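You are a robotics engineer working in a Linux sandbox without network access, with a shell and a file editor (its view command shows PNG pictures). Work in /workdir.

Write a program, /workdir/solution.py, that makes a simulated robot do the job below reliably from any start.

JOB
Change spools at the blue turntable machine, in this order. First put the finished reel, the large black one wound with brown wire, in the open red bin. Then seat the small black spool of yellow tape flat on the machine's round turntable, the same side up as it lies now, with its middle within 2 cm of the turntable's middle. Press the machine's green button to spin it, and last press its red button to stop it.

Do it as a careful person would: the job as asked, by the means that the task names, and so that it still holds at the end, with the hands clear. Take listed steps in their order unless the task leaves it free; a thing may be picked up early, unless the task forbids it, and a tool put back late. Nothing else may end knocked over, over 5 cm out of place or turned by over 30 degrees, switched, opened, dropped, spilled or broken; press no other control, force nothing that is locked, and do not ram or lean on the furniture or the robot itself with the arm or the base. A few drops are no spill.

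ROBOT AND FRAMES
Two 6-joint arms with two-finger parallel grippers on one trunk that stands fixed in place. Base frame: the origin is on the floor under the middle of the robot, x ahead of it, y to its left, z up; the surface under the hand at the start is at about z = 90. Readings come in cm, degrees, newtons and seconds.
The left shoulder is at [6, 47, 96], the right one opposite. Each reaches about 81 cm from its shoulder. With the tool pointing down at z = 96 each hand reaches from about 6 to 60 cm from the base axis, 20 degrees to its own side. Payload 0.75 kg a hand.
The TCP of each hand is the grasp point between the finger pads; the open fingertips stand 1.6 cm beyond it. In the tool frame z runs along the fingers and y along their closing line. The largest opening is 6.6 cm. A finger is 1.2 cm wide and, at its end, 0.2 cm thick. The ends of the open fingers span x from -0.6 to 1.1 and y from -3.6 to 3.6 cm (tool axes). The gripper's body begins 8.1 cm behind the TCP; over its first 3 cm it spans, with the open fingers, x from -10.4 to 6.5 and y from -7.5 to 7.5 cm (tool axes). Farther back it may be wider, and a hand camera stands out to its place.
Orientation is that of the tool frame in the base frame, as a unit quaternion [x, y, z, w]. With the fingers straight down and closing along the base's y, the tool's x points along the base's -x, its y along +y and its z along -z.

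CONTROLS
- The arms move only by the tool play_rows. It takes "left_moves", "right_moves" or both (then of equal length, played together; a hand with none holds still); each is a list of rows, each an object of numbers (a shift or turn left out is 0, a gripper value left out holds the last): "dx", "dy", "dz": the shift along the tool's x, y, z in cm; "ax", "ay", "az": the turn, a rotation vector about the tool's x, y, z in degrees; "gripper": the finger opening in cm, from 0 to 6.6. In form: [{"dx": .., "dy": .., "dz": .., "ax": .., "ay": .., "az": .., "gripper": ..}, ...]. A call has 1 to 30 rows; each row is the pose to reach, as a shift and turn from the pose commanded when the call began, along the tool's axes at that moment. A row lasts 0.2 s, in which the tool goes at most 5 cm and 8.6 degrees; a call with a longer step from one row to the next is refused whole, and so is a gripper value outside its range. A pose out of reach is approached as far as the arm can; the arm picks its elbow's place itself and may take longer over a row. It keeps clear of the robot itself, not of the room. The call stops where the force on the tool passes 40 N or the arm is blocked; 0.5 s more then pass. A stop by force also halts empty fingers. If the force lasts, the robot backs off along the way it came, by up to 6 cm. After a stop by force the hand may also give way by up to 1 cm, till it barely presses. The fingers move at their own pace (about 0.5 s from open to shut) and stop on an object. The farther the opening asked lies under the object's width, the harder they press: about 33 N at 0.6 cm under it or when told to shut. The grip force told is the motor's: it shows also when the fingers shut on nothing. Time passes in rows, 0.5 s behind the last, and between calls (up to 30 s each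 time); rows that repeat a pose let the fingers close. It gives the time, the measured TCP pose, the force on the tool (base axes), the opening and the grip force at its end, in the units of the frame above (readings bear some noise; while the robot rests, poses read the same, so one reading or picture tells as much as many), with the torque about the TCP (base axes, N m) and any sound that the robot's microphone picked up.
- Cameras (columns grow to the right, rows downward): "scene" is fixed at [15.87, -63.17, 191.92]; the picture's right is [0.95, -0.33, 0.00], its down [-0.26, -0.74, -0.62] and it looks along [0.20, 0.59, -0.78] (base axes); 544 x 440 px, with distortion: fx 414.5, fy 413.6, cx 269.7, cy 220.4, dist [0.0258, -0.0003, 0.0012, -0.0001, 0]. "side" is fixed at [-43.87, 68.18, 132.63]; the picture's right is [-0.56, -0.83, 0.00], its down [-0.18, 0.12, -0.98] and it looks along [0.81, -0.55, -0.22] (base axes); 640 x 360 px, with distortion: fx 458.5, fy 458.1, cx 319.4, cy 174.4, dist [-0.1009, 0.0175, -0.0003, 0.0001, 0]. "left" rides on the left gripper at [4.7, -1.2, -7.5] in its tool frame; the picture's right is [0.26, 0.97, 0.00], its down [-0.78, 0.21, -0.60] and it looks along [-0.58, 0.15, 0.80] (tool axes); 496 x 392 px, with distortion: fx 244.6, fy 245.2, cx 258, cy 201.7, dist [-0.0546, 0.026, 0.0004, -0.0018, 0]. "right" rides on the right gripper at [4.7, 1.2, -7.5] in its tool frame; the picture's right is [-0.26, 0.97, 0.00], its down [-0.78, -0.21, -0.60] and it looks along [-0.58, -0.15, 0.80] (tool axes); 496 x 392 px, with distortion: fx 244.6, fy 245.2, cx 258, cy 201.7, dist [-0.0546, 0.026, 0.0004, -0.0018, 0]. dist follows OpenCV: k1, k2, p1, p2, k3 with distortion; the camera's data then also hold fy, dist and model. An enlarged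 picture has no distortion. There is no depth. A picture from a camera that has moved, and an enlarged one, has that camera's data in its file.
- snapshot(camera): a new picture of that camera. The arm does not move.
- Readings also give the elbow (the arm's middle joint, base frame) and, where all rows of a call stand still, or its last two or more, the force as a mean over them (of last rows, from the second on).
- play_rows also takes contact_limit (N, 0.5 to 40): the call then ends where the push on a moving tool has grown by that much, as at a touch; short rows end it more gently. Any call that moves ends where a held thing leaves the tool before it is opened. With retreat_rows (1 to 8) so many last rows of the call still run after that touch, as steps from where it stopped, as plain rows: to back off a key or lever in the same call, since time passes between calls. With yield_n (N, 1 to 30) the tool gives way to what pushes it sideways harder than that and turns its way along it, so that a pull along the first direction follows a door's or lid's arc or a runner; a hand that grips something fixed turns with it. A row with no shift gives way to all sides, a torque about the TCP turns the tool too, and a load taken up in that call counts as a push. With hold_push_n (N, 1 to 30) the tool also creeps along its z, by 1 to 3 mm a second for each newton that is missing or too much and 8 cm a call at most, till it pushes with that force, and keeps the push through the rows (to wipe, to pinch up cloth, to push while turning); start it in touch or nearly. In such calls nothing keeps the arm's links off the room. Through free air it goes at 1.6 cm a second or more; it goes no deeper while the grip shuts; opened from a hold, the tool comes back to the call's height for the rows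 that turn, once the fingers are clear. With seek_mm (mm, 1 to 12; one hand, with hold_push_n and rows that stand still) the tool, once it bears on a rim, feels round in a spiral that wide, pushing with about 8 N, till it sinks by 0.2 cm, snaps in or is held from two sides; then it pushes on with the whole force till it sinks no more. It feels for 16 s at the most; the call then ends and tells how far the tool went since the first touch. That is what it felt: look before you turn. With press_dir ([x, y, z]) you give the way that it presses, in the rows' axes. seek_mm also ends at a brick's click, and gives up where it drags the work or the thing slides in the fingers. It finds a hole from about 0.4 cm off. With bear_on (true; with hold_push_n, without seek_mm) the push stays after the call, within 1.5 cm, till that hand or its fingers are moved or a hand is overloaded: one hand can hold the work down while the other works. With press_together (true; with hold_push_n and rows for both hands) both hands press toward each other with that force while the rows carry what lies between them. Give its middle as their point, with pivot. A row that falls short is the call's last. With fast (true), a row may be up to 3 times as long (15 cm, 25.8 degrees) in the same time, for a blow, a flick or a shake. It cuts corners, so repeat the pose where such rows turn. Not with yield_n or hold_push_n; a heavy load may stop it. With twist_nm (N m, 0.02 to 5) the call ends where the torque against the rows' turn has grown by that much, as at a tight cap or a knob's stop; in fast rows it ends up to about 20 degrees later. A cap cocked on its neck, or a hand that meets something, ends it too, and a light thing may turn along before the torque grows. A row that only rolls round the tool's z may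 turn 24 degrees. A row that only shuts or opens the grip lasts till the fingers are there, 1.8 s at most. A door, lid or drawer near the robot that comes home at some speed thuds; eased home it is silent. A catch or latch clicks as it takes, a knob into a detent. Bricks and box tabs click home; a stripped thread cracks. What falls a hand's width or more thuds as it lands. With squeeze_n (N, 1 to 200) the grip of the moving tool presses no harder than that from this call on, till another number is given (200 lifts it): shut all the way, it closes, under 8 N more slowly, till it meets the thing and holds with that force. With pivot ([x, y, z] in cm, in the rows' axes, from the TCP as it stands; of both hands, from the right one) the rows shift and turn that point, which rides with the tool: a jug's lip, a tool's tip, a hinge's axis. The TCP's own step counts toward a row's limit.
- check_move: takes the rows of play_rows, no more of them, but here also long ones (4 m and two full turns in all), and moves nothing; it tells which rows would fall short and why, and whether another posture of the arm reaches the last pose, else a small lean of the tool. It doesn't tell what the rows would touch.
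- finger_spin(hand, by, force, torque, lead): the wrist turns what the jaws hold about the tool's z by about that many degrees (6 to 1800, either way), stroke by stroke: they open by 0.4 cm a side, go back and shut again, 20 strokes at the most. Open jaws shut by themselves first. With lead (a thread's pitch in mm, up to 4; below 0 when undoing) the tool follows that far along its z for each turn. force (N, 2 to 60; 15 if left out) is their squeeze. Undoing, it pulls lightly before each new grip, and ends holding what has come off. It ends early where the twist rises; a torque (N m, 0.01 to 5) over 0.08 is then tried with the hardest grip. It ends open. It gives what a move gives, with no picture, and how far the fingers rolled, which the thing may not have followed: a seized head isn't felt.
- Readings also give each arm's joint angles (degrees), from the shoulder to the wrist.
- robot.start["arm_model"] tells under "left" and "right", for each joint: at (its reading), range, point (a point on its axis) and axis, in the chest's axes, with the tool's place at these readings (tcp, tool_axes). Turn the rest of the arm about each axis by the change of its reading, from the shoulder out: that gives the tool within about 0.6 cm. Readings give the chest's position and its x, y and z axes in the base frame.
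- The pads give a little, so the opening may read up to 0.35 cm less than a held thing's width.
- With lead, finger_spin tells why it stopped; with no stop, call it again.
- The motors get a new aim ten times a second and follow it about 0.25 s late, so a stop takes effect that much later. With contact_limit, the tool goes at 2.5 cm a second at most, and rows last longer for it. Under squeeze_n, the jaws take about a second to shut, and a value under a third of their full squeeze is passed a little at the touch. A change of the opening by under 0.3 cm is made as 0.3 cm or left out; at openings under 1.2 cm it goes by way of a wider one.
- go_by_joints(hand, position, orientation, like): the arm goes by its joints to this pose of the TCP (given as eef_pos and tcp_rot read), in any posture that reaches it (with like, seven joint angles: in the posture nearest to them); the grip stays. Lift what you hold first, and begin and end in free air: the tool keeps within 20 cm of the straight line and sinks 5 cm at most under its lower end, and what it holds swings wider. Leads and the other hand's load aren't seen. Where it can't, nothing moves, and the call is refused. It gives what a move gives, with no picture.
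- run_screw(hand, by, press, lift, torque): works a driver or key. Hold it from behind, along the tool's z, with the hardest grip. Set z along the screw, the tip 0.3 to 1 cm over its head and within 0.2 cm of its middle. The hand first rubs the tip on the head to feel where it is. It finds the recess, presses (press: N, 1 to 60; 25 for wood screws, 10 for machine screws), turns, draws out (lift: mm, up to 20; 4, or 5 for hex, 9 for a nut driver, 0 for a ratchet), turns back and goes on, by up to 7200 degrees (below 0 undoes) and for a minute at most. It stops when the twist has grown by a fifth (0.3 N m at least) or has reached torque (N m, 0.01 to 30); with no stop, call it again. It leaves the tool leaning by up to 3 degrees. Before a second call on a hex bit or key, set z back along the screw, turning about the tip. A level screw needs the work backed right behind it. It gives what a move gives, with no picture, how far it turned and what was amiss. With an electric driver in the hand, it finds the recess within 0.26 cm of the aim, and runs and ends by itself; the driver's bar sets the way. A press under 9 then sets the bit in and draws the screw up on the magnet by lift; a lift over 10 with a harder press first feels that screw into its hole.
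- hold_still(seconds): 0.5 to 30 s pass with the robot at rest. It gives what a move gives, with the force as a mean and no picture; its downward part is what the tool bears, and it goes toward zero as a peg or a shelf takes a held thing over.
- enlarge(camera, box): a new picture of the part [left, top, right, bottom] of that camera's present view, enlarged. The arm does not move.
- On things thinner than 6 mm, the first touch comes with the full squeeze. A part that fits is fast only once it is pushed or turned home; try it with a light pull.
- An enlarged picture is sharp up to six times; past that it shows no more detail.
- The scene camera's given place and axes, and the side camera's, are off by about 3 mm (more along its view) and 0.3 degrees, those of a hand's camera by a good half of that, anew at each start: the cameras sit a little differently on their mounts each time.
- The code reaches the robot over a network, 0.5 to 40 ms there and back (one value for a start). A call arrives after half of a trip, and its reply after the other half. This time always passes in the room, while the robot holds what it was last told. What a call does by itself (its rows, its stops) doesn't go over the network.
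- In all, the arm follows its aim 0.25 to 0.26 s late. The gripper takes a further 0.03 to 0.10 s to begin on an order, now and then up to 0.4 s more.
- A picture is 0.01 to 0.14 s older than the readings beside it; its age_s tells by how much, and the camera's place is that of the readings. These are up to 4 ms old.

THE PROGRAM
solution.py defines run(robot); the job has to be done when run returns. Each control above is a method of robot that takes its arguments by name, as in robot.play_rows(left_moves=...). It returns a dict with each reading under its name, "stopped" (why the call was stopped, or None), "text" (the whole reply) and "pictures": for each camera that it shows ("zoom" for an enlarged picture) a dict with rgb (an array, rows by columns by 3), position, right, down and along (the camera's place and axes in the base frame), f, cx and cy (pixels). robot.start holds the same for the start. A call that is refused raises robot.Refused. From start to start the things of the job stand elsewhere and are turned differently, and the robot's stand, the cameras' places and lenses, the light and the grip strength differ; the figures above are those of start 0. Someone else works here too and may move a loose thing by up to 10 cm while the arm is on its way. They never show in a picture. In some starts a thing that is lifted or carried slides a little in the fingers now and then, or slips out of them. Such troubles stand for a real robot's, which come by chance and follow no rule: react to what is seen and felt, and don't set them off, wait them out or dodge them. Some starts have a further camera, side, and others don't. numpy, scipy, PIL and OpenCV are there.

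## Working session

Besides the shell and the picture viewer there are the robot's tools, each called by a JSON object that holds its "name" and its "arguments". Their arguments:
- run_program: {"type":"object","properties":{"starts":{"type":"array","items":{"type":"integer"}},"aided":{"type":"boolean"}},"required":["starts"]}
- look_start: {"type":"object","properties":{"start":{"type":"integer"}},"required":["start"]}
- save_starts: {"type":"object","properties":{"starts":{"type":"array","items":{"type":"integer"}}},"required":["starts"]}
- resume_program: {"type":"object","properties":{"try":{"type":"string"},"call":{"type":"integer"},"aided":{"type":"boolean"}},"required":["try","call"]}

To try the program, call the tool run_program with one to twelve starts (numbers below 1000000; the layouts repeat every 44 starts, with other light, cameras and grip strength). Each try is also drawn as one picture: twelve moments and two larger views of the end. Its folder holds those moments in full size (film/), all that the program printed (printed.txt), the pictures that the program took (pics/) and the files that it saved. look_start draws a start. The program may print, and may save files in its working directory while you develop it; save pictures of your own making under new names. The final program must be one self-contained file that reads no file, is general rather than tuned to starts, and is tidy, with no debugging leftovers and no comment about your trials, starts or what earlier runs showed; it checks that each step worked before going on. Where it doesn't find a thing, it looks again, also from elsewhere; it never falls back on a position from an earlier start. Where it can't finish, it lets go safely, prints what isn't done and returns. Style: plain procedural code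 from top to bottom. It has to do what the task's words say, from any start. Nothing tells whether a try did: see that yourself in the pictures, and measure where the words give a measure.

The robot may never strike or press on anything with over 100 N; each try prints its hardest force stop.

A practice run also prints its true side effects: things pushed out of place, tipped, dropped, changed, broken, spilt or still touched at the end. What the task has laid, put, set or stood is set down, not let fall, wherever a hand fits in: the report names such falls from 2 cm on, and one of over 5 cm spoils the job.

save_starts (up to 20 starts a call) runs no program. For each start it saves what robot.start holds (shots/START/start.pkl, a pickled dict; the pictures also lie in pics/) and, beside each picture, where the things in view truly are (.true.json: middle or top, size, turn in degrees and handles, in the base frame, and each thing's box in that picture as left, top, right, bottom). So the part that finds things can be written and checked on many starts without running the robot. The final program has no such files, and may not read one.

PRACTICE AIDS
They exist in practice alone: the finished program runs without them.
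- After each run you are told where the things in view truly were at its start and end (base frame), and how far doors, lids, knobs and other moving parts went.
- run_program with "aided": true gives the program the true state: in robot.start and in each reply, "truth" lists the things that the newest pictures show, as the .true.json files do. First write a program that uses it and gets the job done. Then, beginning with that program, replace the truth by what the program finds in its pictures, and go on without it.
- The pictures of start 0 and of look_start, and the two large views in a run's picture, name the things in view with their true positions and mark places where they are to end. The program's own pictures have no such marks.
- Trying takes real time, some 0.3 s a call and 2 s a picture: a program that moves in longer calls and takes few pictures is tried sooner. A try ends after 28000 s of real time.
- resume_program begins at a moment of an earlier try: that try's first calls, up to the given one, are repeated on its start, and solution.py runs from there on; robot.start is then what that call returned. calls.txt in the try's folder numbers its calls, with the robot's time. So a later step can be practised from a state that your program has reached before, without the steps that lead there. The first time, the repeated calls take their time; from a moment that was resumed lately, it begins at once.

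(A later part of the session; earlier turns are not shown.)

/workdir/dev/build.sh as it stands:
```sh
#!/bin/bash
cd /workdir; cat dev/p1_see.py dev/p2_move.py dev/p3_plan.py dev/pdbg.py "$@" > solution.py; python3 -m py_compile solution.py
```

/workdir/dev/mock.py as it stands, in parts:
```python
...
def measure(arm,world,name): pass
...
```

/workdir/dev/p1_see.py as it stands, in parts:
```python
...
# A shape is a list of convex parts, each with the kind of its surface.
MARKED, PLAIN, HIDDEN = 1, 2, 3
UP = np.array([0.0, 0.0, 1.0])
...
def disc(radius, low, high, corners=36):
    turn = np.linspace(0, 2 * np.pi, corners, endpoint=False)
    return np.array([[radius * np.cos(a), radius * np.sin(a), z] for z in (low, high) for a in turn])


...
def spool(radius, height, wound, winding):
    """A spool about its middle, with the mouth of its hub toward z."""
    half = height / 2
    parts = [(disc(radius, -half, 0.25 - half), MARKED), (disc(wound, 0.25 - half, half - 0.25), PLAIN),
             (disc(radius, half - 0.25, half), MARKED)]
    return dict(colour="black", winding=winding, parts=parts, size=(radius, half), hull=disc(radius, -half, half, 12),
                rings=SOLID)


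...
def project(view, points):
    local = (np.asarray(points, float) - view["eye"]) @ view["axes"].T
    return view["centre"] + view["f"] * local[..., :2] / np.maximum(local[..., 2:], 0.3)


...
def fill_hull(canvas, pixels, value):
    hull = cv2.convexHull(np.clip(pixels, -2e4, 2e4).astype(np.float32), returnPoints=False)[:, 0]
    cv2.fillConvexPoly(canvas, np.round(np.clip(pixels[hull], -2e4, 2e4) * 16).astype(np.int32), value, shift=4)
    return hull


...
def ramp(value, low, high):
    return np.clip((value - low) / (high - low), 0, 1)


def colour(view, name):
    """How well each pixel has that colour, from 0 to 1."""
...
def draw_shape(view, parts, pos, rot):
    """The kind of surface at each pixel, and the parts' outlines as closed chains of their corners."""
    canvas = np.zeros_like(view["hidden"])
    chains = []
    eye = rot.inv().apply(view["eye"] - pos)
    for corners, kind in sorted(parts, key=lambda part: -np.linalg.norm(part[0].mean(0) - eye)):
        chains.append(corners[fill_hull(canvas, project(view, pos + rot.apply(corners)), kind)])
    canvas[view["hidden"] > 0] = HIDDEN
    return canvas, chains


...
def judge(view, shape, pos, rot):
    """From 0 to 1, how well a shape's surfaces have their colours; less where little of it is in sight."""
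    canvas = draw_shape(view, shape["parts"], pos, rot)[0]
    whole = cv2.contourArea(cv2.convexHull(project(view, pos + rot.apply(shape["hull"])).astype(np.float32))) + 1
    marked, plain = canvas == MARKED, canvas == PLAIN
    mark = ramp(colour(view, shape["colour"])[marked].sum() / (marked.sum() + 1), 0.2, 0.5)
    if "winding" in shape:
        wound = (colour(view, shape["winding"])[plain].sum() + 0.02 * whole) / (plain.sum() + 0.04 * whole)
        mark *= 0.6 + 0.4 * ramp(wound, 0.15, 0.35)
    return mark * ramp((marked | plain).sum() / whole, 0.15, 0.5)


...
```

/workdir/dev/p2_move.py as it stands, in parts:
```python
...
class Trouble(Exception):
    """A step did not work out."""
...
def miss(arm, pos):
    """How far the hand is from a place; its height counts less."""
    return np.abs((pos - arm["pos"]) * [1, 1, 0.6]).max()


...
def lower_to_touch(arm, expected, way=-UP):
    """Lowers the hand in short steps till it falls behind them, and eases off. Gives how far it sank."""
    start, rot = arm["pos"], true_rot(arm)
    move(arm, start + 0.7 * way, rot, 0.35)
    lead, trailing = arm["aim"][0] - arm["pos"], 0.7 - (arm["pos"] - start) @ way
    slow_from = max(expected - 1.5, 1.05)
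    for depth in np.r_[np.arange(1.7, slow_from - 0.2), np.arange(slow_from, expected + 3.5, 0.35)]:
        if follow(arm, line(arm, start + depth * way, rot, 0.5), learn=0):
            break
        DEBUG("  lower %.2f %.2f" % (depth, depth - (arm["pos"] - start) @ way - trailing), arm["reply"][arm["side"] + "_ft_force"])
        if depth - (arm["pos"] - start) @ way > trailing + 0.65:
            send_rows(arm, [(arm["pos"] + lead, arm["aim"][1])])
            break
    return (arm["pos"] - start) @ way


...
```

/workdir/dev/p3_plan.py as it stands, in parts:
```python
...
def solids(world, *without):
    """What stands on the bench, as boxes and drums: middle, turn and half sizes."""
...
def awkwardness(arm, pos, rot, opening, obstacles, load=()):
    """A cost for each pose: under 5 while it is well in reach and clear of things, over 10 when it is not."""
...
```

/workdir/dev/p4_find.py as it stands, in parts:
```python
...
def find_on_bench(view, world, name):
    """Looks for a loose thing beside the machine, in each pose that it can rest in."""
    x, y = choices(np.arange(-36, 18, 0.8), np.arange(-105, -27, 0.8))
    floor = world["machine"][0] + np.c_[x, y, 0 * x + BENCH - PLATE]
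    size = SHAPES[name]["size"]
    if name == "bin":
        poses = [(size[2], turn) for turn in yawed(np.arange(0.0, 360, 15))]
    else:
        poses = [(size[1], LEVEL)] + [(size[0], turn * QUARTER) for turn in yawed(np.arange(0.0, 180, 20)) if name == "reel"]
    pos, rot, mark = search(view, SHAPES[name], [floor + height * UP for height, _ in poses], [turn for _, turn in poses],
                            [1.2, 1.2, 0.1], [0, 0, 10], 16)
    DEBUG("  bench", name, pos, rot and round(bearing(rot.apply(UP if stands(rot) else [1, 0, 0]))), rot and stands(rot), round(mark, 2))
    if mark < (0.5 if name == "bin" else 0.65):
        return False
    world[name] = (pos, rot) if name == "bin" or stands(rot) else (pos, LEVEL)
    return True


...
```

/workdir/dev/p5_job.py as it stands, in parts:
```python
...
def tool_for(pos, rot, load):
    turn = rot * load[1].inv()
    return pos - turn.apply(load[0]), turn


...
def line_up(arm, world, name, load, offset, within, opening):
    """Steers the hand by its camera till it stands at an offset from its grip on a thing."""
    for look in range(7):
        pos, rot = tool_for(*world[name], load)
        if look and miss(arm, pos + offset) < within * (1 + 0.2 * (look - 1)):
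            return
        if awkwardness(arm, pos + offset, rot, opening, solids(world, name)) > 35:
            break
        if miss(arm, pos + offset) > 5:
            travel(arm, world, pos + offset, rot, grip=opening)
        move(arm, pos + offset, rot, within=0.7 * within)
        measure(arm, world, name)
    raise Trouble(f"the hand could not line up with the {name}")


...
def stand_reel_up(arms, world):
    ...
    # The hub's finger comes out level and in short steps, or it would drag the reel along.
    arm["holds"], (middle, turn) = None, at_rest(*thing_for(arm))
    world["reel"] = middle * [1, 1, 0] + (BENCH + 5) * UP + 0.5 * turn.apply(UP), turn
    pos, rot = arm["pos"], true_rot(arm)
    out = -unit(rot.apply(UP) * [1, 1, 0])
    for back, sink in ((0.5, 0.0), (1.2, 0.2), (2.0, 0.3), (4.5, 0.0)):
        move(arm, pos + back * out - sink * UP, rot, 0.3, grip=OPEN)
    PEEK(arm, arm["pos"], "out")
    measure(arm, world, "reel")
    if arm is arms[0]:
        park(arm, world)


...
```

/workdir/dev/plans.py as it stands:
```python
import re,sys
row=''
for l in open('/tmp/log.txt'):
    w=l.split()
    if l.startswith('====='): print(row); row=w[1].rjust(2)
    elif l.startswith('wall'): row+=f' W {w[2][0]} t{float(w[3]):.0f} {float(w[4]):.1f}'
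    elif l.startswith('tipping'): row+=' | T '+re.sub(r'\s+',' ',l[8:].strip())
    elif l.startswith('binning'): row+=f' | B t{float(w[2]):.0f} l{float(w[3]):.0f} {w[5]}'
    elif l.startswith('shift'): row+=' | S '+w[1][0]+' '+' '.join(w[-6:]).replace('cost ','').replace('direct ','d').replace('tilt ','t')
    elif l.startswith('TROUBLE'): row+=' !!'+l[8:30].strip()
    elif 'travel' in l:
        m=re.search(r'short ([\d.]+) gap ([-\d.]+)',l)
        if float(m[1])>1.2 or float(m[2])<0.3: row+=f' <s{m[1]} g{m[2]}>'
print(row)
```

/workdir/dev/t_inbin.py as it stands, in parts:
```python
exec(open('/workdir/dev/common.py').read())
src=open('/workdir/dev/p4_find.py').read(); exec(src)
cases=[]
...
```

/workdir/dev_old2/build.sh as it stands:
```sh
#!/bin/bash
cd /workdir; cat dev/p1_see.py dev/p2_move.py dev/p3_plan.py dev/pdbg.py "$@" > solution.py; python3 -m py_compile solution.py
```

```bash
cd /workdir && cp -r dev dev_old3 && python3 - <<'EOF'
import re
def sub(f,a,b,n=1):
    s=open(f).read(); assert s.count(a)>=1,(f,a); open(f,'w').write(s.replace(a,b) if n==0 else s.replace(a,b,n))
# 3: winding has no outline of its own
sub('dev/p1_see.py','MARKED, PLAIN, HIDDEN = 1, 2, 3','MARKED, PLAIN, WOUND, HIDDEN = 1, 2, 3, 4')
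sub('dev/p1_see.py','(disc(wound, 0.25 - half, half - 0.25), PLAIN)','(disc(wound, 0.25 - half, half - 0.25), WOUND)')
sub('dev/p1_see.py','''        chains.append(corners[fill_hull(canvas, project(view, pos + rot.apply(corners)), kind)])
''','''        hull = fill_hull(canvas, project(view, pos + rot.apply(corners)), kind)
        if kind != WOUND:
            chains.append(corners[hull])
''')
sub('dev/p1_see.py','marked, plain = canvas == MARKED, canvas == PLAIN','marked, wound = canvas == MARKED, canvas == WOUND')
sub('dev/p1_see.py','''        wound = (colour(view, shape["winding"])[plain].sum() + 0.02 * whole) / (plain.sum() + 0.04 * whole)
        mark *= 0.6 + 0.4 * ramp(wound, 0.15, 0.35)
    return mark * ramp((marked | plain).sum() / whole, 0.15, 0.5)''','''        share = (colour(view, shape["winding"])[wound].sum() + 0.02 * whole) / (wound.sum() + 0.04 * whole)
        mark *= 0.6 + 0.4 * ramp(share, 0.15, 0.35)
    return mark * ramp(np.count_nonzero(canvas % HIDDEN) / whole, 0.15, 0.5)''')
# 1: bin search ignores black
sub('dev/p4_find.py','''    if name == "bin":
        poses = [(size[2], turn)''','''    if name == "bin":
        black = cv2.dilate((colour(view, "black") > 0.5).astype(np.uint8), np.ones((5, 5), np.uint8))
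        view = dict(view, hidden=view["hidden"] | black)
        poses = [(size[2], turn)''')
# 2
sub('dev/p5_job.py','''    measure(arm, world, "reel")
    if arm is arms[0]:''','''    if arm is arms[0]:''')
# 4
sub('dev/p5_job.py','''    for look in range(7):
        pos, rot = tool_for(*world[name], load)
        if look and miss(arm, pos + offset) < within * (1 + 0.2 * (look - 1)):
            return
        if awkwardness(arm, pos + offset, rot, opening, solids(world, name)) > 35:
            break
''','''    costs = []
    for look in range(7):
        pos, rot = tool_for(*world[name], load)
        if look and miss(arm, pos + offset) < within * (1 + 0.2 * (look - 1)):
            return
        costs.append(awkwardness(arm, pos + offset, rot, opening, solids(world, name)))
        if costs[-1] > costs[0] + 8 + 2 * world["setbacks"]:
            raise Trouble(f"the {name} now calls for another approach")
''')
# 5
sub('dev/p2_move.py','''        if depth - (arm["pos"] - start) @ way > trailing + 0.65:''','''        if depth - (arm["pos"] - start) @ way > trailing + (1.0 if depth < expected - 0.5 else 0.65):''')
EOF
dev/build.sh dev/p4_find.py dev/p5_job.py && timeout 500 python3 dev/mock.py 0 3 5 8 && python3 dev/plans.py
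```

```text
Done.
0 calls 70 secs 2.7
Done.
3 calls 71 secs 2.6
Done.
5 calls 87 secs 3.5
Done.
8 calls 87 secs 3.5

 0 W r t0 0.0 | T [2.2 1. 0.1 0.6] [ 39. -25. 90.] -30.0 -30 | B t15 l0 3.8 | S l 4.4 d4.4 t30
 3 W r t45 4.5 | T [5.9 3.3 0.1 1.8] [ 38. -40. 90.] -60.0 -60 | B t0 l0 2.9 | S l 6.0 d6.0 t40
 5 W r t20 1.4 | T [3.7 2.3 0. 1. ] [ 50. -60. 90.] -105.0 -30 | B t0 l0 3.0 | S r 8.4 d51.6 t30 | S l 6.2 d6.2 t40
 8 W r t0 0.8 | T [2.9 1.1 0.2 1.1] [ 36. -19. 90.] -15.0 -90 | B t0 l0 2.9 | S r 8.4 d18.9 t40 | S l 4.3 d4.3 t30
```

```bash
cd /workdir && python3 - <<'EOF'
def sub(f,a,b,n=1):
    s=open(f).read(); assert s.count(a)>=1,(f,a); open(f,'w').write(s.replace(a,b) if n==0 else s.replace(a,b,n))
sub('dev/p5_job.py','''    costs = []
    for look in range(7):
        pos, rot = tool_for(*world[name], load)
        if look and miss(arm, pos + offset) < within * (1 + 0.2 * (look - 1)):
            return
        costs.append(awkwardness(arm, pos + offset, rot, opening, solids(world, name)))
        if costs[-1] > costs[0] + 8 + 2 * world["setbacks"]:
            raise Trouble(f"the {name} now calls for another approach")
''','''    planned = world[name][0]
    for look in range(7):
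        if np.linalg.norm(world[name][0] - planned) > 3.5:
            raise Trouble(f"the {name} has moved")
        pos, rot = tool_for(*world[name], load)
        if look and miss(arm, pos + offset) < within * (1 + 0.2 * (look - 1)):
            return
        if awkwardness(arm, pos + offset, rot, opening, solids(world, name)) > 35:
            break
''')
EOF
dev/build.sh dev/p4_find.py dev/p5_job.py && timeout 500 python3 dev/mock.py 0 3
```

```text
Done.
0 calls 70 secs 2.7
Done.
3 calls 71 secs 2.6
```

{"name": "run_program", "arguments": {"starts": [0,3,5,8,13,18,22,25,26,29], "aided": true}}

```text
start 0: the program ran to its end; ended at 167 s after 135 calls; force stops 0; side effects: none; picture: runs/019_start0/film.png
truly, at the start (base frame, cm): welding wire reel middle [38.9, -23.1, 93.0], turned -127.0 degrees; finished parts bin middle [55.1, -42.0, 93.7], turned -110.0 degrees; label tape middle [37.6, -4.4, 91.4], turned -126.0 degrees; wheel balancer table top top [60.0, 35.0, 101.7], turned -90.0 degrees; wheel balancer start button middle [31.2, 21.4, 95.0], slid to -0.0 (shut 0.0, open 0.4); wheel balancer stop button middle [31.2, 16.6, 95.0], slid to -0.0 (shut 0.0, open 0.4); wheel balancer table middle [60.0, 35.0, 101.1], turned to 0.0 degrees (shut 0.0, open 360.0); aero bench drawer middle [43.3, -30.0, 77.3], slid to 0.0 (shut 0.0, open 35.1)
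truly, at the end (base frame, cm): welding wire reel middle [55.1, -42.0, 95.4], turned 160.0 degrees; finished parts bin middle [55.1, -42.0, 93.7], turned -110.0 degrees; label tape middle [60.1, 35.4, 103.1], turned -34.0 degrees; wheel balancer table top top [60.0, 35.0, 101.7], turned -37.0 degrees; wheel balancer start button middle [31.2, 21.4, 95.0], slid to -0.0 (shut 0.0, open 0.4); wheel balancer stop button middle [31.2, 16.6, 95.0], slid to -0.0 (shut 0.0, open 0.4)
truly, parts that move: wheel balancer start button slides from 0 (shut) to 4 (open) mm: -0 at the start, -0 to 4 on the way, -0 at the end; wheel balancer stop button slides from 0 (shut) to 4 (open) mm: -0 at the start, -0 to 4 on the way, -0 at the end; wheel balancer table turns from 0 (shut) to 360 (open) degrees: 0 at the start, 0 to 1132.7 on the way, 1132.7 at the end; aero bench drawer slides from 0 (shut) to 351 (open) mm: 0 at the start, 0 to 0 on the way, 0 at the end
Done.

start 3: the program ran to its end; ended at 175 s after 145 calls; force stops 2, the hardest at 62 N; side effects: none; picture: runs/019_start3/film.png
truly, at the start (base frame, cm): welding wire reel middle [54.5, 0.8, 93.0], turned 166.0 degrees; finished parts bin middle [41.0, -20.8, 93.7], turned -109.0 degrees; label tape middle [49.7, 17.3, 91.4], turned 142.0 degrees; wheel balancer table top top [65.0, 50.0, 101.7], turned -90.0 degrees; wheel balancer start button middle [36.2, 36.4, 95.0], slid to -0.0 (shut 0.0, open 0.4); wheel balancer stop button middle [36.2, 31.6, 95.0], slid to -0.0 (shut 0.0, open 0.4)
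truly, at the end (base frame, cm): welding wire reel middle [40.2, -21.3, 95.3], turned 163.0 degrees; finished parts bin middle [41.0, -20.8, 93.7], turned -109.0 degrees; label tape middle [64.3, 50.0, 103.1], turned 80.0 degrees; wheel balancer table top top [65.0, 50.0, 101.7], turned -124.0 degrees; wheel balancer start button middle [36.2, 36.4, 95.0], slid to -0.0 (shut 0.0, open 0.4); wheel balancer stop button middle [36.2, 31.6, 95.0], slid to -0.0 (shut 0.0, open 0.4); wing model middle [42.0, -90.2, 92.0], turned -90.0 degrees
truly, parts that move: wheel balancer start button slides from 0 (shut) to 4 (open) mm: -0 at the start, -0 to 4 on the way, -0 at the end; wheel balancer stop button slides from 0 (shut) to 4 (open) mm: -0 at the start, -0 to 4 on the way, -0 at the end; aero bench drawer slides from 0 (shut) to 351 (open) mm: 0 at the start, 0 to 0 on the way, 0 at the end; wheel balancer table turns from 0 (shut) to 360 (open) degrees: 0 at the start, -3.1 to 1406.1 on the way, 1406.1 at the end
Done.

start 5: the program ran to its end; ended at 225 s after 182 calls; force stops 0; side effects: none; picture: runs/019_start5/film.png
truly, at the start (base frame, cm): welding wire reel middle [56.3, -33.1, 93.0], turned -149.0 degrees; finished parts bin middle [35.4, -41.7, 93.7], turned -8.0 degrees; label tape middle [48.9, -15.9, 91.4], turned -176.0 degrees; wheel balancer table top top [65.0, 30.0, 101.7], turned -90.0 degrees; wheel balancer start button middle [36.2, 16.4, 95.0], slid to -0.0 (shut 0.0, open 0.4); wheel balancer stop button middle [36.2, 11.6, 95.0], slid to -0.0 (shut 0.0, open 0.4)
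truly, at the end (base frame, cm): welding wire reel middle [34.8, -41.8, 95.4], turned -99.0 degrees; finished parts bin middle [35.4, -41.7, 93.7], turned -9.0 degrees; label tape middle [65.6, 30.0, 103.1], turned 108.0 degrees; wheel balancer table top top [65.0, 30.0, 101.7], turned 149.0 degrees; wheel balancer start button middle [36.2, 16.4, 95.0], slid to -0.0 (shut 0.0, open 0.4); wheel balancer stop button middle [36.2, 11.6, 95.0], slid to -0.0 (shut 0.0, open 0.4)
truly, parts that move: wheel balancer start button slides from 0 (shut) to 4 (open) mm: -0 at the start, -0 to 4 on the way, -0 at the end; wheel balancer stop button slides from 0 (shut) to 4 (open) mm: -0 at the start, -0 to 4 on the way, -0 at the end; aero bench drawer slides from 0 (shut) to 351 (open) mm: 0 at the start, 0 to 0 on the way, 0 at the end; wheel balancer table turns from 0 (shut) to 360 (open) degrees: 0 at the start, 0 to 1678.7 on the way, 1678.7 at the end
Done.

start 8: the program ran to its end; ended at 219 s after 172 calls; force stops 0; side effects: none; picture: runs/019_start8/film.png
truly, at the start (base frame, cm): welding wire reel middle [39.4, -11.3, 93.0], turned 1.0 degrees; finished parts bin middle [40.6, -45.7, 93.7], turned 35.0 degrees; label tape middle [44.3, 4.7, 91.4], turned 153.0 degrees; wheel balancer table top top [60.0, 35.0, 101.7], turned -90.0 degrees; wheel balancer start button middle [31.2, 21.4, 95.0], slid to -0.0 (shut 0.0, open 0.4); wheel balancer stop button middle [31.2, 16.6, 95.0], slid to -0.0 (shut 0.0, open 0.4); wheel balancer table middle [60.0, 35.0, 101.1], turned to 0.0 degrees (shut 0.0, open 360.0); aero bench drawer middle [43.3, -30.0, 77.3], slid to 0.0 (shut 0.0, open 35.1)
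truly, at the end (base frame, cm): welding wire reel middle [39.6, -45.6, 95.3], turned -56.0 degrees; finished parts bin middle [40.6, -45.7, 93.7], turned 35.0 degrees; label tape middle [60.1, 34.3, 103.1], turned -91.0 degrees; wheel balancer table top top [60.0, 35.0, 101.7], turned 11.0 degrees; wheel balancer start button middle [31.2, 21.4, 95.0], slid to -0.0 (shut 0.0, open 0.4); wheel balancer stop button middle [31.2, 16.6, 95.0], slid to -0.0 (shut 0.0, open 0.4)
truly, parts that move: wheel balancer start button slides from 0 (shut) to 4 (open) mm: -0 at the start, -0 to 4 on the way, -0 at the end; wheel balancer stop button slides from 0 (shut) to 4 (open) mm: -0 at the start, -0 to 4 on the way, -0 at the end; wheel balancer table turns from 0 (shut) to 360 (open) degrees: 0 at the start, -2.3 to 1180.9 on the way, 1180.9 at the end; aero bench drawer slides from 0 (shut) to 351 (open) mm: 0 at the start, 0 to 0 on the way, 0 at the end
Done.

start 13: the program ran to its end; ended at 235 s after 180 calls; force stops 1, the hardest at 48 N; side effects: none; picture: runs/019_start13/film.png
truly, at the start (base frame, cm): welding wire reel middle [39.6, -5.1, 93.0], turned -46.0 degrees; finished parts bin middle [59.7, -22.1, 93.7], turned -72.0 degrees; label tape middle [48.1, 13.4, 91.4], turned -154.0 degrees; wheel balancer table top top [60.0, 45.0, 101.7], turned -90.0 degrees; wheel balancer start button middle [31.2, 31.4, 95.0], slid to -0.0 (shut 0.0, open 0.4); wheel balancer stop button middle [31.2, 26.6, 95.0], slid to -0.0 (shut 0.0, open 0.4); wheel balancer table middle [60.0, 45.0, 101.1], turned to 0.0 degrees (shut 0.0, open 360.0)
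truly, at the end (base frame, cm): welding wire reel middle [57.7, -22.8, 95.3], turned -164.0 degrees; finished parts bin middle [59.7, -22.1, 93.7], turned -72.0 degrees; label tape middle [60.3, 44.5, 103.1], turned -124.0 degrees; wheel balancer table top top [60.0, 45.0, 101.7], turned -7.0 degrees; wheel balancer start button middle [31.2, 31.4, 95.0], slid to -0.0 (shut 0.0, open 0.4); wheel balancer stop button middle [31.2, 26.6, 95.0], slid to -0.0 (shut 0.0, open 0.4); wing model middle [37.0, -95.2, 92.0], turned -90.0 degrees
truly, parts that move: wheel balancer start button slides from 0 (shut) to 4 (open) mm: -0 at the start, -0 to 4 on the way, -0 at the end; wheel balancer stop button slides from 0 (shut) to 4 (open) mm: -0 at the start, -0 to 4 on the way, -0 at the end; wheel balancer table turns from 0 (shut) to 360 (open) degrees: 0 at the start, -1.2 to 1522.7 on the way, 1522.7 at the end; aero bench drawer slides from 0 (shut) to 351 (open) mm: 0 at the start, 0 to 0 on the way, 0 at the end
Setback: the bin has moved
Setback: the bin has moved
Setback: the bin has moved
Setback: the bin has moved
Setback: the bin has moved
Done.

start 18: the program ran to its end; ended at 314 s after 265 calls; force stops 3, the hardest at 62 N; side effects: none; picture: runs/019_start18/film.png
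truly, at the start (base frame, cm): welding wire reel middle [39.8, -9.2, 93.0], turned 174.0 degrees; finished parts bin middle [46.4, -29.9, 93.7], turned -7.0 degrees; label tape middle [39.5, 15.2, 91.4], turned 33.0 degrees; wheel balancer table top top [60.0, 45.0, 101.7], turned -90.0 degrees; wheel balancer start button middle [31.2, 31.4, 95.0], slid to -0.0 (shut 0.0, open 0.4); wheel balancer stop button middle [31.2, 26.6, 95.0], slid to -0.0 (shut 0.0, open 0.4); wheel balancer table middle [60.0, 45.0, 101.1], turned to 0.0 degrees (shut 0.0, open 360.0)
truly, at the end (base frame, cm): welding wire reel middle [45.8, -29.9, 95.3], turned -97.0 degrees; finished parts bin middle [46.4, -29.9, 93.7], turned -7.0 degrees; label tape middle [59.7, 45.7, 103.1], turned -143.0 degrees; wheel balancer table top top [60.0, 45.0, 101.7], turned 180.0 degrees; wheel balancer start button middle [31.2, 31.4, 95.0], slid to -0.0 (shut 0.0, open 0.4); wheel balancer stop button middle [31.2, 26.6, 95.0], slid to -0.0 (shut 0.0, open 0.4); wing model middle [37.0, -95.2, 92.0], turned -90.0 degrees
truly, parts that move: wheel balancer start button slides from 0 (shut) to 4 (open) mm: -0 at the start, -0 to 4 on the way, -0 at the end; wheel balancer stop button slides from 0 (shut) to 4 (open) mm: -0 at the start, -0 to 4 on the way, -0 at the end; wheel balancer table turns from 0 (shut) to 360 (open) degrees: 0 at the start, -3.8 to 2789.9 on the way, 2789.9 at the end; aero bench drawer slides from 0 (shut) to 351 (open) mm: 0 at the start, 0 to 0 on the way, 0 at the end
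Setback: the arm found no free way
Setback: the arm found no free way
Setback: the hand met something
Done.

start 22: the program ran to its end; ended at 169 s after 141 calls; force stops 1, the hardest at 46 N; side effects: none; picture: runs/019_start22/film.png
truly, at the start (base frame, cm): welding wire reel middle [59.1, -8.9, 93.0], turned 7.0 degrees; finished parts bin middle [47.6, -23.8, 93.7], turned -70.0 degrees; label tape middle [44.1, 3.5, 91.4], turned -166.0 degrees; wheel balancer table top top [65.0, 40.0, 101.7], turned -90.0 degrees; wheel balancer start button middle [36.2, 26.4, 95.0], slid to -0.0 (shut 0.0, open 0.4); wheel balancer stop button middle [36.2, 21.6, 95.0], slid to -0.0 (shut 0.0, open 0.4); wheel balancer table middle [65.0, 40.0, 101.1], turned to 0.0 degrees (shut 0.0, open 360.0)
truly, at the end (base frame, cm): welding wire reel middle [47.7, -23.9, 95.4], turned 20.0 degrees; finished parts bin middle [47.6, -23.8, 93.7], turned -70.0 degrees; label tape middle [64.2, 40.4, 103.1], turned 97.0 degrees; wheel balancer table top top [65.0, 40.0, 101.7], turned -172.0 degrees; wheel balancer start button middle [36.2, 26.4, 95.0], slid to -0.0 (shut 0.0, open 0.4); wheel balancer stop button middle [36.2, 21.6, 95.0], slid to -0.0 (shut 0.0, open 0.4)
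truly, parts that move: wheel balancer start button slides from 0 (shut) to 4 (open) mm: -0 at the start, -0 to 3.8 on the way, -0 at the end; wheel balancer stop button slides from 0 (shut) to 4 (open) mm: -0 at the start, -0 to 4 on the way, -0 at the end; wheel balancer table turns from 0 (shut) to 360 (open) degrees: 0 at the start, -0.4 to 1357.9 on the way, 1357.9 at the end; aero bench drawer slides from 0 (shut) to 351 (open) mm: 0 at the start, 0 to 0 on the way, 0 at the end
Done.

start 25: the program ran to its end; ended at 307 s after 233 calls; force stops 3, the hardest at 52 N; side effects: none; picture: runs/019_start25/film.png
truly, at the start (base frame, cm): welding wire reel middle [46.9, 8.0, 93.0], turned 100.0 degrees; finished parts bin middle [49.9, -21.4, 93.7], turned -171.0 degrees; label tape middle [30.2, 5.3, 91.4], turned -72.0 degrees; wheel balancer table top top [60.0, 50.0, 101.7], turned -90.0 degrees; wheel balancer start button middle [31.2, 36.4, 95.0], slid to -0.0 (shut 0.0, open 0.4); wheel balancer stop button middle [31.2, 31.6, 95.0], slid to -0.0 (shut 0.0, open 0.4); wheel balancer table middle [60.0, 50.0, 101.1], turned to 0.0 degrees (shut 0.0, open 360.0)
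truly, at the end (base frame, cm): welding wire reel middle [49.7, -21.6, 95.4], turned -81.0 degrees; finished parts bin middle [49.9, -21.4, 93.7], turned -172.0 degrees; label tape middle [60.1, 49.3, 103.1], turned 62.0 degrees; wheel balancer table top top [60.0, 50.0, 101.7], turned -43.0 degrees; wheel balancer start button middle [31.2, 36.4, 95.0], slid to -0.0 (shut 0.0, open 0.4); wheel balancer stop button middle [31.2, 31.6, 95.0], slid to -0.0 (shut 0.0, open 0.4); wing model middle [37.0, -90.2, 92.0], turned -90.0 degrees
truly, parts that move: wheel balancer start button slides from 0 (shut) to 4 (open) mm: -0 at the start, -0 to 4 on the way, -0 at the end; wheel balancer stop button slides from 0 (shut) to 4 (open) mm: -0 at the start, -0 to 4 on the way, -0 at the end; wheel balancer table turns from 0 (shut) to 360 (open) degrees: 0 at the start, -5.5 to 1127.3 on the way, 1127.3 at the end; aero bench drawer slides from 0 (shut) to 351 (open) mm: 0 at the start, 0 to 0 on the way, 0 at the end
Setback: the hand met something
Setback: there is no room to stand the reel up
Setback: there is no room to stand the reel up
Done.

start 26: the program ran to its end; ended at 439 s after 357 calls; force stops 0; side effects: none; picture: runs/019_start26/film.png
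truly, at the start (base frame, cm): welding wire reel middle [49.2, -25.0, 93.0], turned -31.0 degrees; finished parts bin middle [61.2, -44.8, 93.7], turned -178.0 degrees; label tape middle [66.3, -7.9, 91.4], turned -61.0 degrees; wheel balancer table top top [70.0, 35.0, 101.7], turned -90.0 degrees; wheel balancer start button middle [41.2, 21.4, 95.0], slid to -0.0 (shut 0.0, open 0.4); wheel balancer stop button middle [41.2, 16.6, 95.0], slid to -0.0 (shut 0.0, open 0.4)
truly, at the end (base frame, cm): welding wire reel middle [61.1, -44.5, 95.3], turned 71.0 degrees; finished parts bin middle [61.2, -44.8, 93.7], turned -178.0 degrees; label tape middle [70.2, 35.3, 103.1], turned -127.0 degrees; wheel balancer table top top [70.0, 35.0, 101.7], turned 94.0 degrees; wheel balancer start button middle [41.2, 21.4, 95.0], slid to -0.0 (shut 0.0, open 0.4); wheel balancer stop button middle [41.2, 16.6, 95.0], slid to -0.0 (shut 0.0, open 0.4)
truly, parts that move: wheel balancer start button slides from 0 (shut) to 4 (open) mm: -0 at the start, -0 to 4 on the way, -0 at the end; wheel balancer stop button slides from 0 (shut) to 4 (open) mm: -0 at the start, -0 to 4 on the way, -0 at the end; aero bench drawer slides from 0 (shut) to 351 (open) mm: 0 at the start, 0 to 0 on the way, 0 at the end; wheel balancer table turns from 0 (shut) to 360 (open) degrees: 0 at the start, -0.8 to 5224.3 on the way, 5224.3 at the end
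Setback: the tape slipped out of the fingers
Done.

start 29: the program ran to its end; ended at 225 s after 167 calls; force stops 3, the hardest at 64 N; side effects: none; picture: runs/019_start29/film.png
truly, at the start (base frame, cm): welding wire reel middle [49.9, 9.5, 93.0], turned -68.0 degrees; finished parts bin middle [66.8, -25.6, 93.7], turned -178.0 degrees; label tape middle [69.7, 14.3, 91.4], turned 76.0 degrees; wheel balancer table top top [65.0, 50.0, 101.7], turned -90.0 degrees; wheel balancer start button middle [36.2, 36.4, 95.0], slid to -0.0 (shut 0.0, open 0.4); wheel balancer stop button middle [36.2, 31.6, 95.0], slid to -0.0 (shut 0.0, open 0.4); wheel balancer table middle [65.0, 50.0, 101.1], turned to 0.0 degrees (shut 0.0, open 360.0)
truly, at the end (base frame, cm): welding wire reel middle [68.8, -26.3, 95.3], turned -88.0 degrees; finished parts bin middle [67.0, -25.6, 93.7], turned -178.0 degrees; label tape middle [64.3, 49.5, 103.1], turned 175.0 degrees; wheel balancer table top top [65.0, 50.0, 101.7], turned 18.0 degrees; wheel balancer start button middle [36.2, 36.4, 95.0], slid to -0.0 (shut 0.0, open 0.4); wheel balancer stop button middle [36.2, 31.6, 95.0], slid to -0.0 (shut 0.0, open 0.4)
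truly, parts that move: wheel balancer start button slides from 0 (shut) to 4 (open) mm: -0 at the start, -0 to 4 on the way, -0 at the end; wheel balancer stop button slides from 0 (shut) to 4 (open) mm: -0 at the start, -0 to 4 on the way, -0 at the end; wheel balancer table turns from 0 (shut) to 360 (open) degrees: 0 at the start, 0 to 1548 on the way, 1548 at the end; aero bench drawer slides from 0 (shut) to 351 (open) mm: 0 at the start, 0 to 0 on the way, 0 at the end
Setback: the hand met something
Done.
```

```bash
cd /workdir && for s in 3 13 22 29; do echo "=== $s"; grep -n -B3 -A1 -E "STOP|TROUBLE" runs/019_start$s/log.txt | cut -c1-210; done
```

```text
=== 3
128-  lamps {'green': (46, 40), 'red': (48, 38)}
129-buttons [0.84 0.28 0.16] []
130-  move left [33.83 35.83 96.36] err [-0.03 -0.09  0.02] [ 0.2 -0.3 -0.2] [-9.7, 5.5, -1.0] 21.4
131:  STOP stopped in row 4 (left hand): the force on the tool passed its limit at 62 N (the readings are from after the stop); the commanded pose is now the mea [-3.4, -2.4, 1.0] [34.52 35.68 96.15]
132-  press 0.7 [-0.83 -0.15 -0.23] [-0.7, -1.4, 5.0] False 158.6
--
135-  lamps {'green': (254, 154), 'red': (47, 38)}
136-  time 160.8
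137-  move left [32.97 30.75 96.2 ] err [-0.07  0.02 -0.04] [0.2 0.2 0.1] [-8.7, 7.1, -0.1] 23.9
138:  STOP stopped in row 4 (left hand): the force on the tool passed its limit at 51 N (the readings are from after the stop); the commanded pose is now the mea [-2.2, -3.6, 3.3] [34.47 30.52 96.14]
139-  press 0.7 [-0.02 -0.23 -0.11] [-1.2, -0.1, 4.0] False 164.5
=== 13
38-  move right [ 57.72 -22.83 108.76] err [-0.08 -0.06 -0.03] [ 0.1  0.2 -0.4] [24.3, 11.7, 8.3] 55.9
39-    first 0.25 other 0.85 [ 59.28 -22.14  93.84] [ 63.78 -20.19  93.74]
40-  seen bin [ 63.86 -19.76  93.86] -157 lean [3.8  2.67 0.06] 0.85
41:TROUBLE the bin has moved
42-  travel right [  8.95 -63.74 107.01] h 90.0 25.0 0.0 short 0.0 gap 6.6 [-80. -25. 109.  -0.  96.  -0.]
--
51-  move right [ 57.76 -22.83 108.75] err [ 0.03 -0.    0.31] [-0.1 -0.7 -0.1] [-11.6, -6.2, -3.1] 56.0
52-    first 0.34 other 0.84 [ 60.14 -22.71  93.88] [ 64.58 -20.81  93.9 ]
53-  seen bin [ 64.08 -19.79  93.86] -157 lean [3.83 1.86 0.  ] 0.84
54:TROUBLE the bin has moved
55-  travel right [  8.95 -63.74 107.01] h 90.0 25.0 0.0 short 0.0 gap 6.5 [-80. -25. 109.  -0.  96.  -0.]
--
64-  move right [ 57.76 -22.83 108.75] err [0.11 0.08 0.28] [-0.1 -0.4  0.3] [-4.2, -2.0, -7.7] 56.0
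65-    first 0.35 other 0.87 [ 60.17 -22.73  93.93] [ 64.41 -20.9   94.01]
66-  seen bin [ 63.68 -20.    93.85] -157 lean [3.43 2.75 0.  ] 0.87
67:TROUBLE the bin has moved
68-  travel right [  8.95 -63.74 107.01] h 90.0 25.0 0.0 short 0.0 gap 6.5 [-80. -25. 109.  -0.  96.  -0.]
--
77-  move right [ 57.76 -22.83 108.75] err [0.1  0.08 0.02] [-0.2 -0.3  0.3] [-22.4, -10.7, -10.8] 56.0
78-    first 0.37 other 0.85 [ 60.16 -22.75  93.92] [ 64.47 -20.89  93.99]
79-  seen bin [ 63.79 -19.97  93.85] -157 lean [3.58 2.65 0.  ] 0.85
80:TROUBLE the bin has moved
81-  travel right [  8.95 -63.74 107.01] h 90.0 25.0 0.0 short 0.0 gap 6.5 [-80. -25. 109.  -0.  96.  -0.]
--
90-  move right [ 56.33 -23.29 108.76] err [0.01 0.01 0.09] [ 0.  -0.   0.2] [-19.2, -9.0, -9.0] 54.7
91-    first 0.65 other 0.78 [ 60.16 -22.6   93.93] [ 64.67 -20.66  94.03]
92-  seen bin [ 63.93 -19.77  93.82] -157 lean [3.38 2.85 0.  ] 0.78
93:TROUBLE the bin has moved
94-  travel right [  8.95 -63.74 107.01] h 90.0 25.0 0.0 short 0.0 gap 6.7 [-80. -25. 109.  -0.  96.  -0.]
--
191-  lamps {'green': (61, 50), 'red': (56, 48)}
192-buttons [ 0.93 -0.05 -0.19] []
193-  move left [27.16 32.11 94.65] err [-0.01 -0.07  0.06] [-0.4  0.3 -0.2] [2.3, -12.9, -0.3] 19.7
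194:  STOP stopped in row 4 (left hand): the force on the tool passed its limit at 48 N (the readings are from after the stop); the commanded pose is now the mea [-5.4, 2.1, 3.1] [28.7  31.81 94.62]
195-  press 0.7 [-0.   -0.28 -0.06] [-1.5, -1.4, 3.8] False 219.5
=== 22
128-  lamps {'green': (42, 36), 'red': (41, 34)}
129-buttons [ 0.27  0.15 -0.19] []
130-  move left [32.79 25.19 95.71] err [-0.06 -0.04  0.3 ] [-0.6 -0.2 -0. ] [4.0, -12.8, -1.5] 27.6
131:  STOP stopped in row 4 (left hand): the force on the tool passed its limit at 46 N (the readings are from after the stop); the commanded pose is now the mea [-2.7, -0.3, 1.8] [33.8  25.05 95.92]
132-  press 0.7 [-0.53 -0.12  0.16] [-0.6, 0.1, 4.8] False 154.1
=== 29
21-  load [2.   3.   3.02] [-0.56  0.   -0.83] 0.96 0.97
22-tipping [10.9  4.5  0.5  2.6] [ 37.81 -10.5   90.  ] -105.0 -60
23-  travel left [ 34.9  -11.23  99.12] h 100.0 0.0 0.0 short 0.0 gap 0.3 [-61.  54.  33. -10.  62.  16.]
24:  STOP stopped in row 9 (left hand): the force on the tool passed its limit at 40 N (the readings are from after the stop); the commanded pose is now the mea [-19.3, 28.0, -10.3] [ 36.82 -10.82 101.14]
25:TROUBLE the hand met something
26-  travel left [48.44  7.82 98.2 ] h 104.0 0.0 0.0 short 0.0 gap 0.6 [-42.  35.  67.  -2.  46.   4.]
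--
149-  lamps {'green': (54, 46), 'red': (46, 42)}
150-buttons [0.06 0.05 0.19] []
151-  move left [33.87 37.47 95.9 ] err [ 0.01  0.01 -0.  ] [ 0.2  0.1 -0.1] [-9.6, 4.4, -2.1] 20.3
152:  STOP stopped in row 4 (left hand): the force on the tool passed its limit at 64 N (the readings are from after the stop); the commanded pose is now the mea [-9.8, 3.5, 2.5] [35.41 37.43 95.82]
153-  press 0.7 [ 0.02 -0.07 -0.11] [-5.0, -3.6, 7.8] False 208.4
--
156-  lamps {'green': (241, 120), 'red': (44, 38)}
157-  time 211.0
158-  move left [33.86 32.63 95.72] err [-0.03 -0.09  0.07] [-0.1 -0.1 -0.3] [-8.7, 7.0, -1.2] 22.8
159:  STOP stopped in row 4 (left hand): the force on the tool passed its limit at 49 N (the readings are from after the stop); the commanded pose is now the mea [-1.4, -1.5, 1.7] [35.44 32.5  95.67]
160-  press 0.7 [ 0.05 -0.13 -0.08] [-0.9, -0.6, 5.3] False 214.9
```

```bash
cd /workdir && for s in 18 25 26; do echo "=== $s"; grep -n -B3 -A1 -E "STOP|TROUBLE" runs/019_start$s/log.txt | cut -c1-210; done; grep -n -E "press|lamps|time|buttons|WORLD|shift|plate" runs/019_start26/log.txt | cut -c1-200
```

```text
=== 18
100-  load [0.45 0.01 1.49] [-0.49 -0.   -0.87] 0.76 0.76
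101-offset [0.71 0.05 0.  ]
102-  travel left [ 59.97  45.59 107.36] h 108.0 0.0 7.0 short 3.1 gap -1.2 [-3. 30. 54.  4. 69. -3.]
103:TROUBLE the arm found no free way
104-  travel left [40.08 15.52 95.15] h 90.0 0.0 0.0 short 0.0 gap -0.2 [ -53.   48.   50.   24.  102. -121.]
--
137-  load [0.5  0.02 1.39] [-0.5  -0.01 -0.87] 0.76 0.76
138-offset [0.68 0.02 0.  ]
139-  travel left [ 59.95  45.53 107.36] h 108.0 0.0 0.0 short 3.2 gap -1.3 [-3. 30. 55.  4. 69. -3.]
140:TROUBLE the arm found no free way
141-  travel left [40.51 15.59 95.11] h 90.0 0.0 0.0 short 0.0 gap -0.2 [ -52.   48.   50.   24.  102. -120.]
--
253-  lamps {'green': (42, 35), 'red': (32, 26)}
254-buttons [0.72 0.2  0.54] []
255-  move left [29.59 31.98 96.47] err [-0.16 -0.09 -0.04] [ 0.  -0.1 -0.4] [4.4, -12.2, -0.9] 21.7
256:  STOP stopped in row 4 (left hand): the force on the tool passed its limit at 53 N (the readings are from after the stop); the commanded pose is now the mea [-2.4, 1.5, -2.7] [30.42 31.9  96.36]
257-  press 0.7 [-0.71 -0.08 -0.14] [-0.5, -1.7, 5.0] False 266.6
--
261-  time 268.7
262-  move left [28.9  26.98 95.93] err [0.04 0.14 0.01] [-0.2 -0.1  0.2] [-5.3, 8.9, 0.2] 25.0
263-  press 0.7 [ 0.19  0.02 -0.07] [-33.6, 18.1, 9.1] True 271.1
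264:  STOP stopped in row 1 (left hand): the force on the tool passed its limit at 40 N (the readings are from after the stop); the commanded pose is now the mea [-3.7, 0.4, 2.4] [30.45 26.97 95.81]
265:TROUBLE the hand met something
266-  grip 6.6 6.6 0.1 [30.35 27.07 95.67]
--
287-  lamps {'green': (41, 34), 'red': (32, 26)}
288-buttons [0.45 0.08 0.55] []
289-  move left [29.4  31.81 96.55] err [ 0.05 -0.14  0.14] [-0.3  0.1  0.1] [3.6, -12.2, -2.1] 21.8
290:  STOP stopped in row 4 (left hand): the force on the tool passed its limit at 62 N (the readings are from after the stop); the commanded pose is now the mea [-14.0, 6.1, 3.5] [30.5  31.41 96.48]
291-  press 0.7 [-0.49 -0.38 -0.12] [-3.9, -1.7, 4.3] False 298.0
=== 25
23-  load [ 1.3  -2.94  3.24] [-0.34 -0.   -0.94] 0.95 0.94
24-tipping [16.3  4.5  0.2  1.2] [32.92 -7.91 90.  ] 0.0 30
25-  travel left [35.53 -6.56 98.99] h 104.0 0.0 0.0 short 0.0 gap 1.0 [-62.  53.  30.   2.  77.  -2.]
26:  STOP stopped in row 8 (left hand): the force on the tool passed its limit at 40 N (the readings are from after the stop); the commanded pose is now the mea [-11.5, 31.6, -11.3] [ 34.14  -7.51 101.2 ]
27:TROUBLE the hand met something
28-  travel left [48.37 10.21 98.49] h 104.0 0.0 0.0 short 0.0 gap 1.0 [-43.  39.  56.   6.  65. -15.]
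29:  STOP stopped in row 3 (left hand): the force on the tool passed its limit at 40 N (the readings are from after the stop); the commanded pose is now the mea [-10.4, 30.4, -13.5] [ 33.63  -6.23 100.77]
30-  travel left [48.37 10.21 98.49] h 104.0 0.0 0.0 short 0.0 gap 0.9 [-43.  39.  56.   6.  65. -15.]
--
57-  move left [44.26  6.07 98.26] err [ 0.14  0.05 -0.39] [ 0.3 -0.  -0. ] [1.1, -0.5, -12.1] 53.7
58-  load [1.29 2.96 3.05] [-0.34 -0.   -0.94] 0.98 0.98
59-tipping [57.9  6.9  0.9  1.8] [ 32.85 -10.63  90.  ] -120.0 -30
60:TROUBLE there is no room to stand the reel up
61-  travel left [44.26  6.07 98.26] h 90.0 0.0 0.0 short 0.0 gap 1.3 [-46.  39.  56.  -4.  65.  16.]
--
84-  move left [44.48  6.42 98.62] err [-0.13  0.02 -0.29] [0.3 0.5 0. ] [-0.6, 0.9, -12.1] 53.7
85-  load [1.38 2.99 3.45] [-0.35  0.   -0.94] 0.95 0.96
86-tipping [61.3  5.5  0.8  2.3] [ 32.86 -10.56  90.  ] -135.0 -30
87:TROUBLE there is no room to stand the reel up
88-  travel left [44.48  6.42 98.62] h 90.0 0.0 0.0 short 0.0 gap 1.4 [-45.  39.  56.  -4.  65.  16.]
--
227-  lamps {'green': (254, 145), 'red': (48, 35)}
228-  time 292.3
229-  move left [28.01 30.91 96.15] err [-0.01 -0.   -0.18] [-0.1  0.1  0.5] [-7.4, 9.4, -1.3] 21.7
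230:  STOP stopped in row 4 (left hand): the force on the tool passed its limit at 52 N (the readings are from after the stop); the commanded pose is now the mea [-11.7, 1.2, 2.9] [29.55 30.77 95.94]
231-  press 0.7 [-0.04 -0.15 -0.25] [-0.8, -1.1, 5.4] False 296.0
=== 26
281-  load [0.54 0.02 0.96] [-0.71 -0.   -0.7 ] 0.84 0.85
282-offset [-0.43 -1.04 -0.  ]
283-  travel left [ 69.72  34.02 107.16] h 90.0 0.0 0.0 short 0.0 gap 0.8 [-12.  42.  44.   4.  47.  -3.]
284:  STOP stopped in row 3 (left hand): the held thing left the tool; the commanded pose is now the measured one [-16.1, 4.0, -6.9] [ 69.7   34.12 107.3 ]
285:TROUBLE the tape slipped out of the fingers
286-  grip 6.6 6.57 0.1 [ 69.73  34.1  106.96]
10:WORLD {'machine': array([ 70.86,  35.62, 101.7 ]), 'reel': array([ 49.73, -24.79,  93.02]), 'bin': array([ 61.76, -44.63,  93.7 ]), 'tape': array([66.99, -7.5 , 91.4 ])} [0. 0. 0.]
75:WORLD {'machine': array([ 70.43,  35.62, 101.7 ]), 'reel': array([ 61.39, -44.21,  94.96]), 'bin': array([ 61.34, -44.64,  93.7 ]), 'tape': array([66.56, -7.49, 91.4 ])} [-0.43  0.    0.  ]
77:shift right [43.43 -3.38 91.4 ] cost 14.5 direct 162.4 tilt 52
107:WORLD {'machine': array([ 70.65,  35.32, 101.7 ]), 'reel': array([ 61.58, -44.52,  94.96]), 'bin': array([ 61.54, -44.95,  93.69]), 'tape': array([44.  , -4.78, 91.4 ])} [-0.21 -0.31  0.  ]
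109:shift left [ 70.65  35.32 103.1 ] cost 7.5 direct 7.5 tilt 40
141:  plate [ 70.47  34.66 101.7 ] 0.74 [ 68.55  35.88 103.1 ] 1.0
142:WORLD {'machine': array([ 70.43,  35.01, 101.7 ]), 'reel': array([ 61.38, -44.82,  94.96]), 'bin': array([ 61.34, -45.26,  93.69]), 'tape': array([ 68.51,  36.22, 103.1 ])} [-0.43 -0.61  0.  ]
144:shift left [ 70.43  35.01 103.1 ] cost 12.3 direct 12.3 tilt 46
175:  plate [ 70.46  34.67 101.7 ] 0.76 [ 70.99  34.43 103.1 ] 0.99
176:WORLD {'machine': array([ 70.43,  35.01, 101.7 ]), 'reel': array([ 61.39, -44.8 ,  94.95]), 'bin': array([ 61.34, -45.26,  93.69]), 'tape': array([ 70.96,  34.77, 103.1 ])} [-0.43 -0.61  0.  ]
184:  lamps {'green': (52, 45), 'red': (46, 41)}
185:buttons [ 0.   -0.08  0.06] []
187:  press 0.7 [ 0.22 -0.03  0.03] [-24.2, 14.9, 5.4] True 235.1
190:  lamps {'green': (244, 107), 'red': (41, 36)}
191:  time 237.4
193:  press 0.7 [ 0.25 -0.01  0.04] [-20.7, 17.3, 3.5] True 240.1
196:  lamps {'green': (45, 38), 'red': (40, 35)}
197:  time 242.2
204:  plate [ 70.48  34.67 101.7 ] 0.76 [ 70.92  36.17 103.11] 1.0
205:WORLD {'machine': array([ 70.43,  35.01, 101.7 ]), 'reel': array([ 61.4 , -44.79,  94.96]), 'bin': array([ 61.34, -45.26,  93.69]), 'tape': array([ 70.87,  36.5 , 103.11])} [-0.43 -0.61  0.  ]
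207:shift left [ 70.43  35.01 103.1 ] cost 12.9 direct 12.9 tilt 46
239:  plate [ 70.48  34.67 101.7 ] 0.76 [ 71.01  34.66 103.1 ] 0.99
240:WORLD {'machine': array([ 70.43,  35.01, 101.7 ]), 'reel': array([ 61.39, -44.8 ,  94.95]), 'bin': array([ 61.34, -45.26,  93.69]), 'tape': array([ 70.96,  35.  , 103.1 ])} [-0.43 -0.61  0.  ]
248:  lamps {'green': (51, 43), 'red': (45, 40)}
249:buttons [ 0.07 -0.09  0.07] []
251:  press 0.7 [ 0.21 -0.13  0.18] [-22.9, 13.7, 4.4] True 298.1
254:  lamps {'green': (252, 111), 'red': (45, 40)}
255:  time 300.4
257:  press 0.7 [ 0.27 -0.03  0.05] [-19.4, 17.5, 2.7] True 303.1
260:  lamps {'green': (50, 42), 'red': (43, 39)}
261:  time 305.2
268:  plate [ 70.47  34.67 101.7 ] 0.75 [ 70.74  36.06 103.1 ] 1.0
269:WORLD {'machine': array([ 70.43,  35.01, 101.7 ]), 'reel': array([ 61.4 , -44.8 ,  94.95]), 'bin': array([ 61.34, -45.26,  93.69]), 'tape': array([ 70.69,  36.4 , 103.1 ])} [-0.43 -0.61  0.  ]
271:shift left [ 70.43  35.01 103.1 ] cost 13.0 direct 13.0 tilt 46
294:  plate [ 70.47  34.67 101.7 ] 0.74 [ 70.62  34.37 103.11] 1.0
295:WORLD {'machine': array([ 70.43,  35.01, 101.7 ]), 'reel': array([ 61.44, -44.74,  94.95]), 'bin': array([ 61.34, -45.26,  93.69]), 'tape': array([ 70.58,  34.71, 103.11])} [-0.43 -0.61  0.  ]
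303:  lamps {'green': (49, 42), 'red': (43, 38)}
304:buttons [ 0.03 -0.05  0.07] []
306:  press 0.7 [ 0.23 -0.17  0.13] [-26.6, 15.9, 6.7] True 353.8
309:  lamps {'green': (242, 107), 'red': (42, 37)}
310:  time 356.1
312:  press 0.7 [ 0.24 -0.04 -0.1 ] [-19.8, 16.5, 4.3] True 358.8
315:  lamps {'green': (52, 45), 'red': (46, 42)}
316:  time 361.1
323:  plate [ 70.47  34.67 101.7 ] 0.75 [ 71.07  35.95 103.1 ] 1.0
324:WORLD {'machine': array([ 70.43,  35.01, 101.7 ]), 'reel': array([ 61.34, -44.87,  94.96]), 'bin': array([ 61.34, -45.26,  93.69]), 'tape': array([ 71.03,  36.29, 103.1 ])} [-0.43 -0.61  0.  ]
326:shift left [ 70.43  35.01 103.1 ] cost 13.8 direct 13.8 tilt 52
355:  plate [ 70.47  34.67 101.7 ] 0.74 [ 70.3   35.   103.11] 0.99
356:WORLD {'machine': array([ 70.43,  35.01, 101.7 ]), 'reel': array([ 61.34, -44.87,  94.96]), 'bin': array([ 61.34, -45.26,  93.69]), 'tape': array([ 70.26,  35.34, 103.11])} [-0.43 -0.61  0.  ]
366:  lamps {'green': (51, 46), 'red': (48, 42)}
367:buttons [ 0.13 -0.56 -0.01] []
369:  press 0.7 [ 0.81 -0.01  0.12] [-8.4, 9.9, -0.1] False 420.2
370:  press 1.3 [ 1.32  0.05 -0.  ] [-8.7, 9.7, 0.4] False 420.9
371:  press 1.9 [ 1.78  0.03 -0.  ] [-13.2, 11.1, 0.8] True 421.7
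374:  lamps {'green': (253, 92), 'red': (50, 44)}
375:  time 424.1
377:  press 0.7 [ 0.69 -0.   -0.01] [-7.5, 10.7, 0.6] False 426.9
378:  press 1.3 [ 1.32 -0.05  0.03] [-6.4, 11.6, -0.3] False 427.6
379:  press 1.9 [ 1.82 -0.05  0.04] [-10.4, 12.0, 0.0] True 428.3
382:  lamps {'green': (51, 47), 'red': (49, 44)}
383:  time 431.0
390:  plate [ 70.46  34.66 101.7 ] 0.73 [ 70.63  35.54 103.11] 1.0
391:WORLD {'machine': array([ 70.43,  35.01, 101.7 ]), 'reel': array([ 61.39, -44.8 ,  94.95]), 'bin': array([ 61.34, -45.26,  93.69]), 'tape': array([ 70.59,  35.89, 103.11])} [-0.43 -0.61  0.  ]
```

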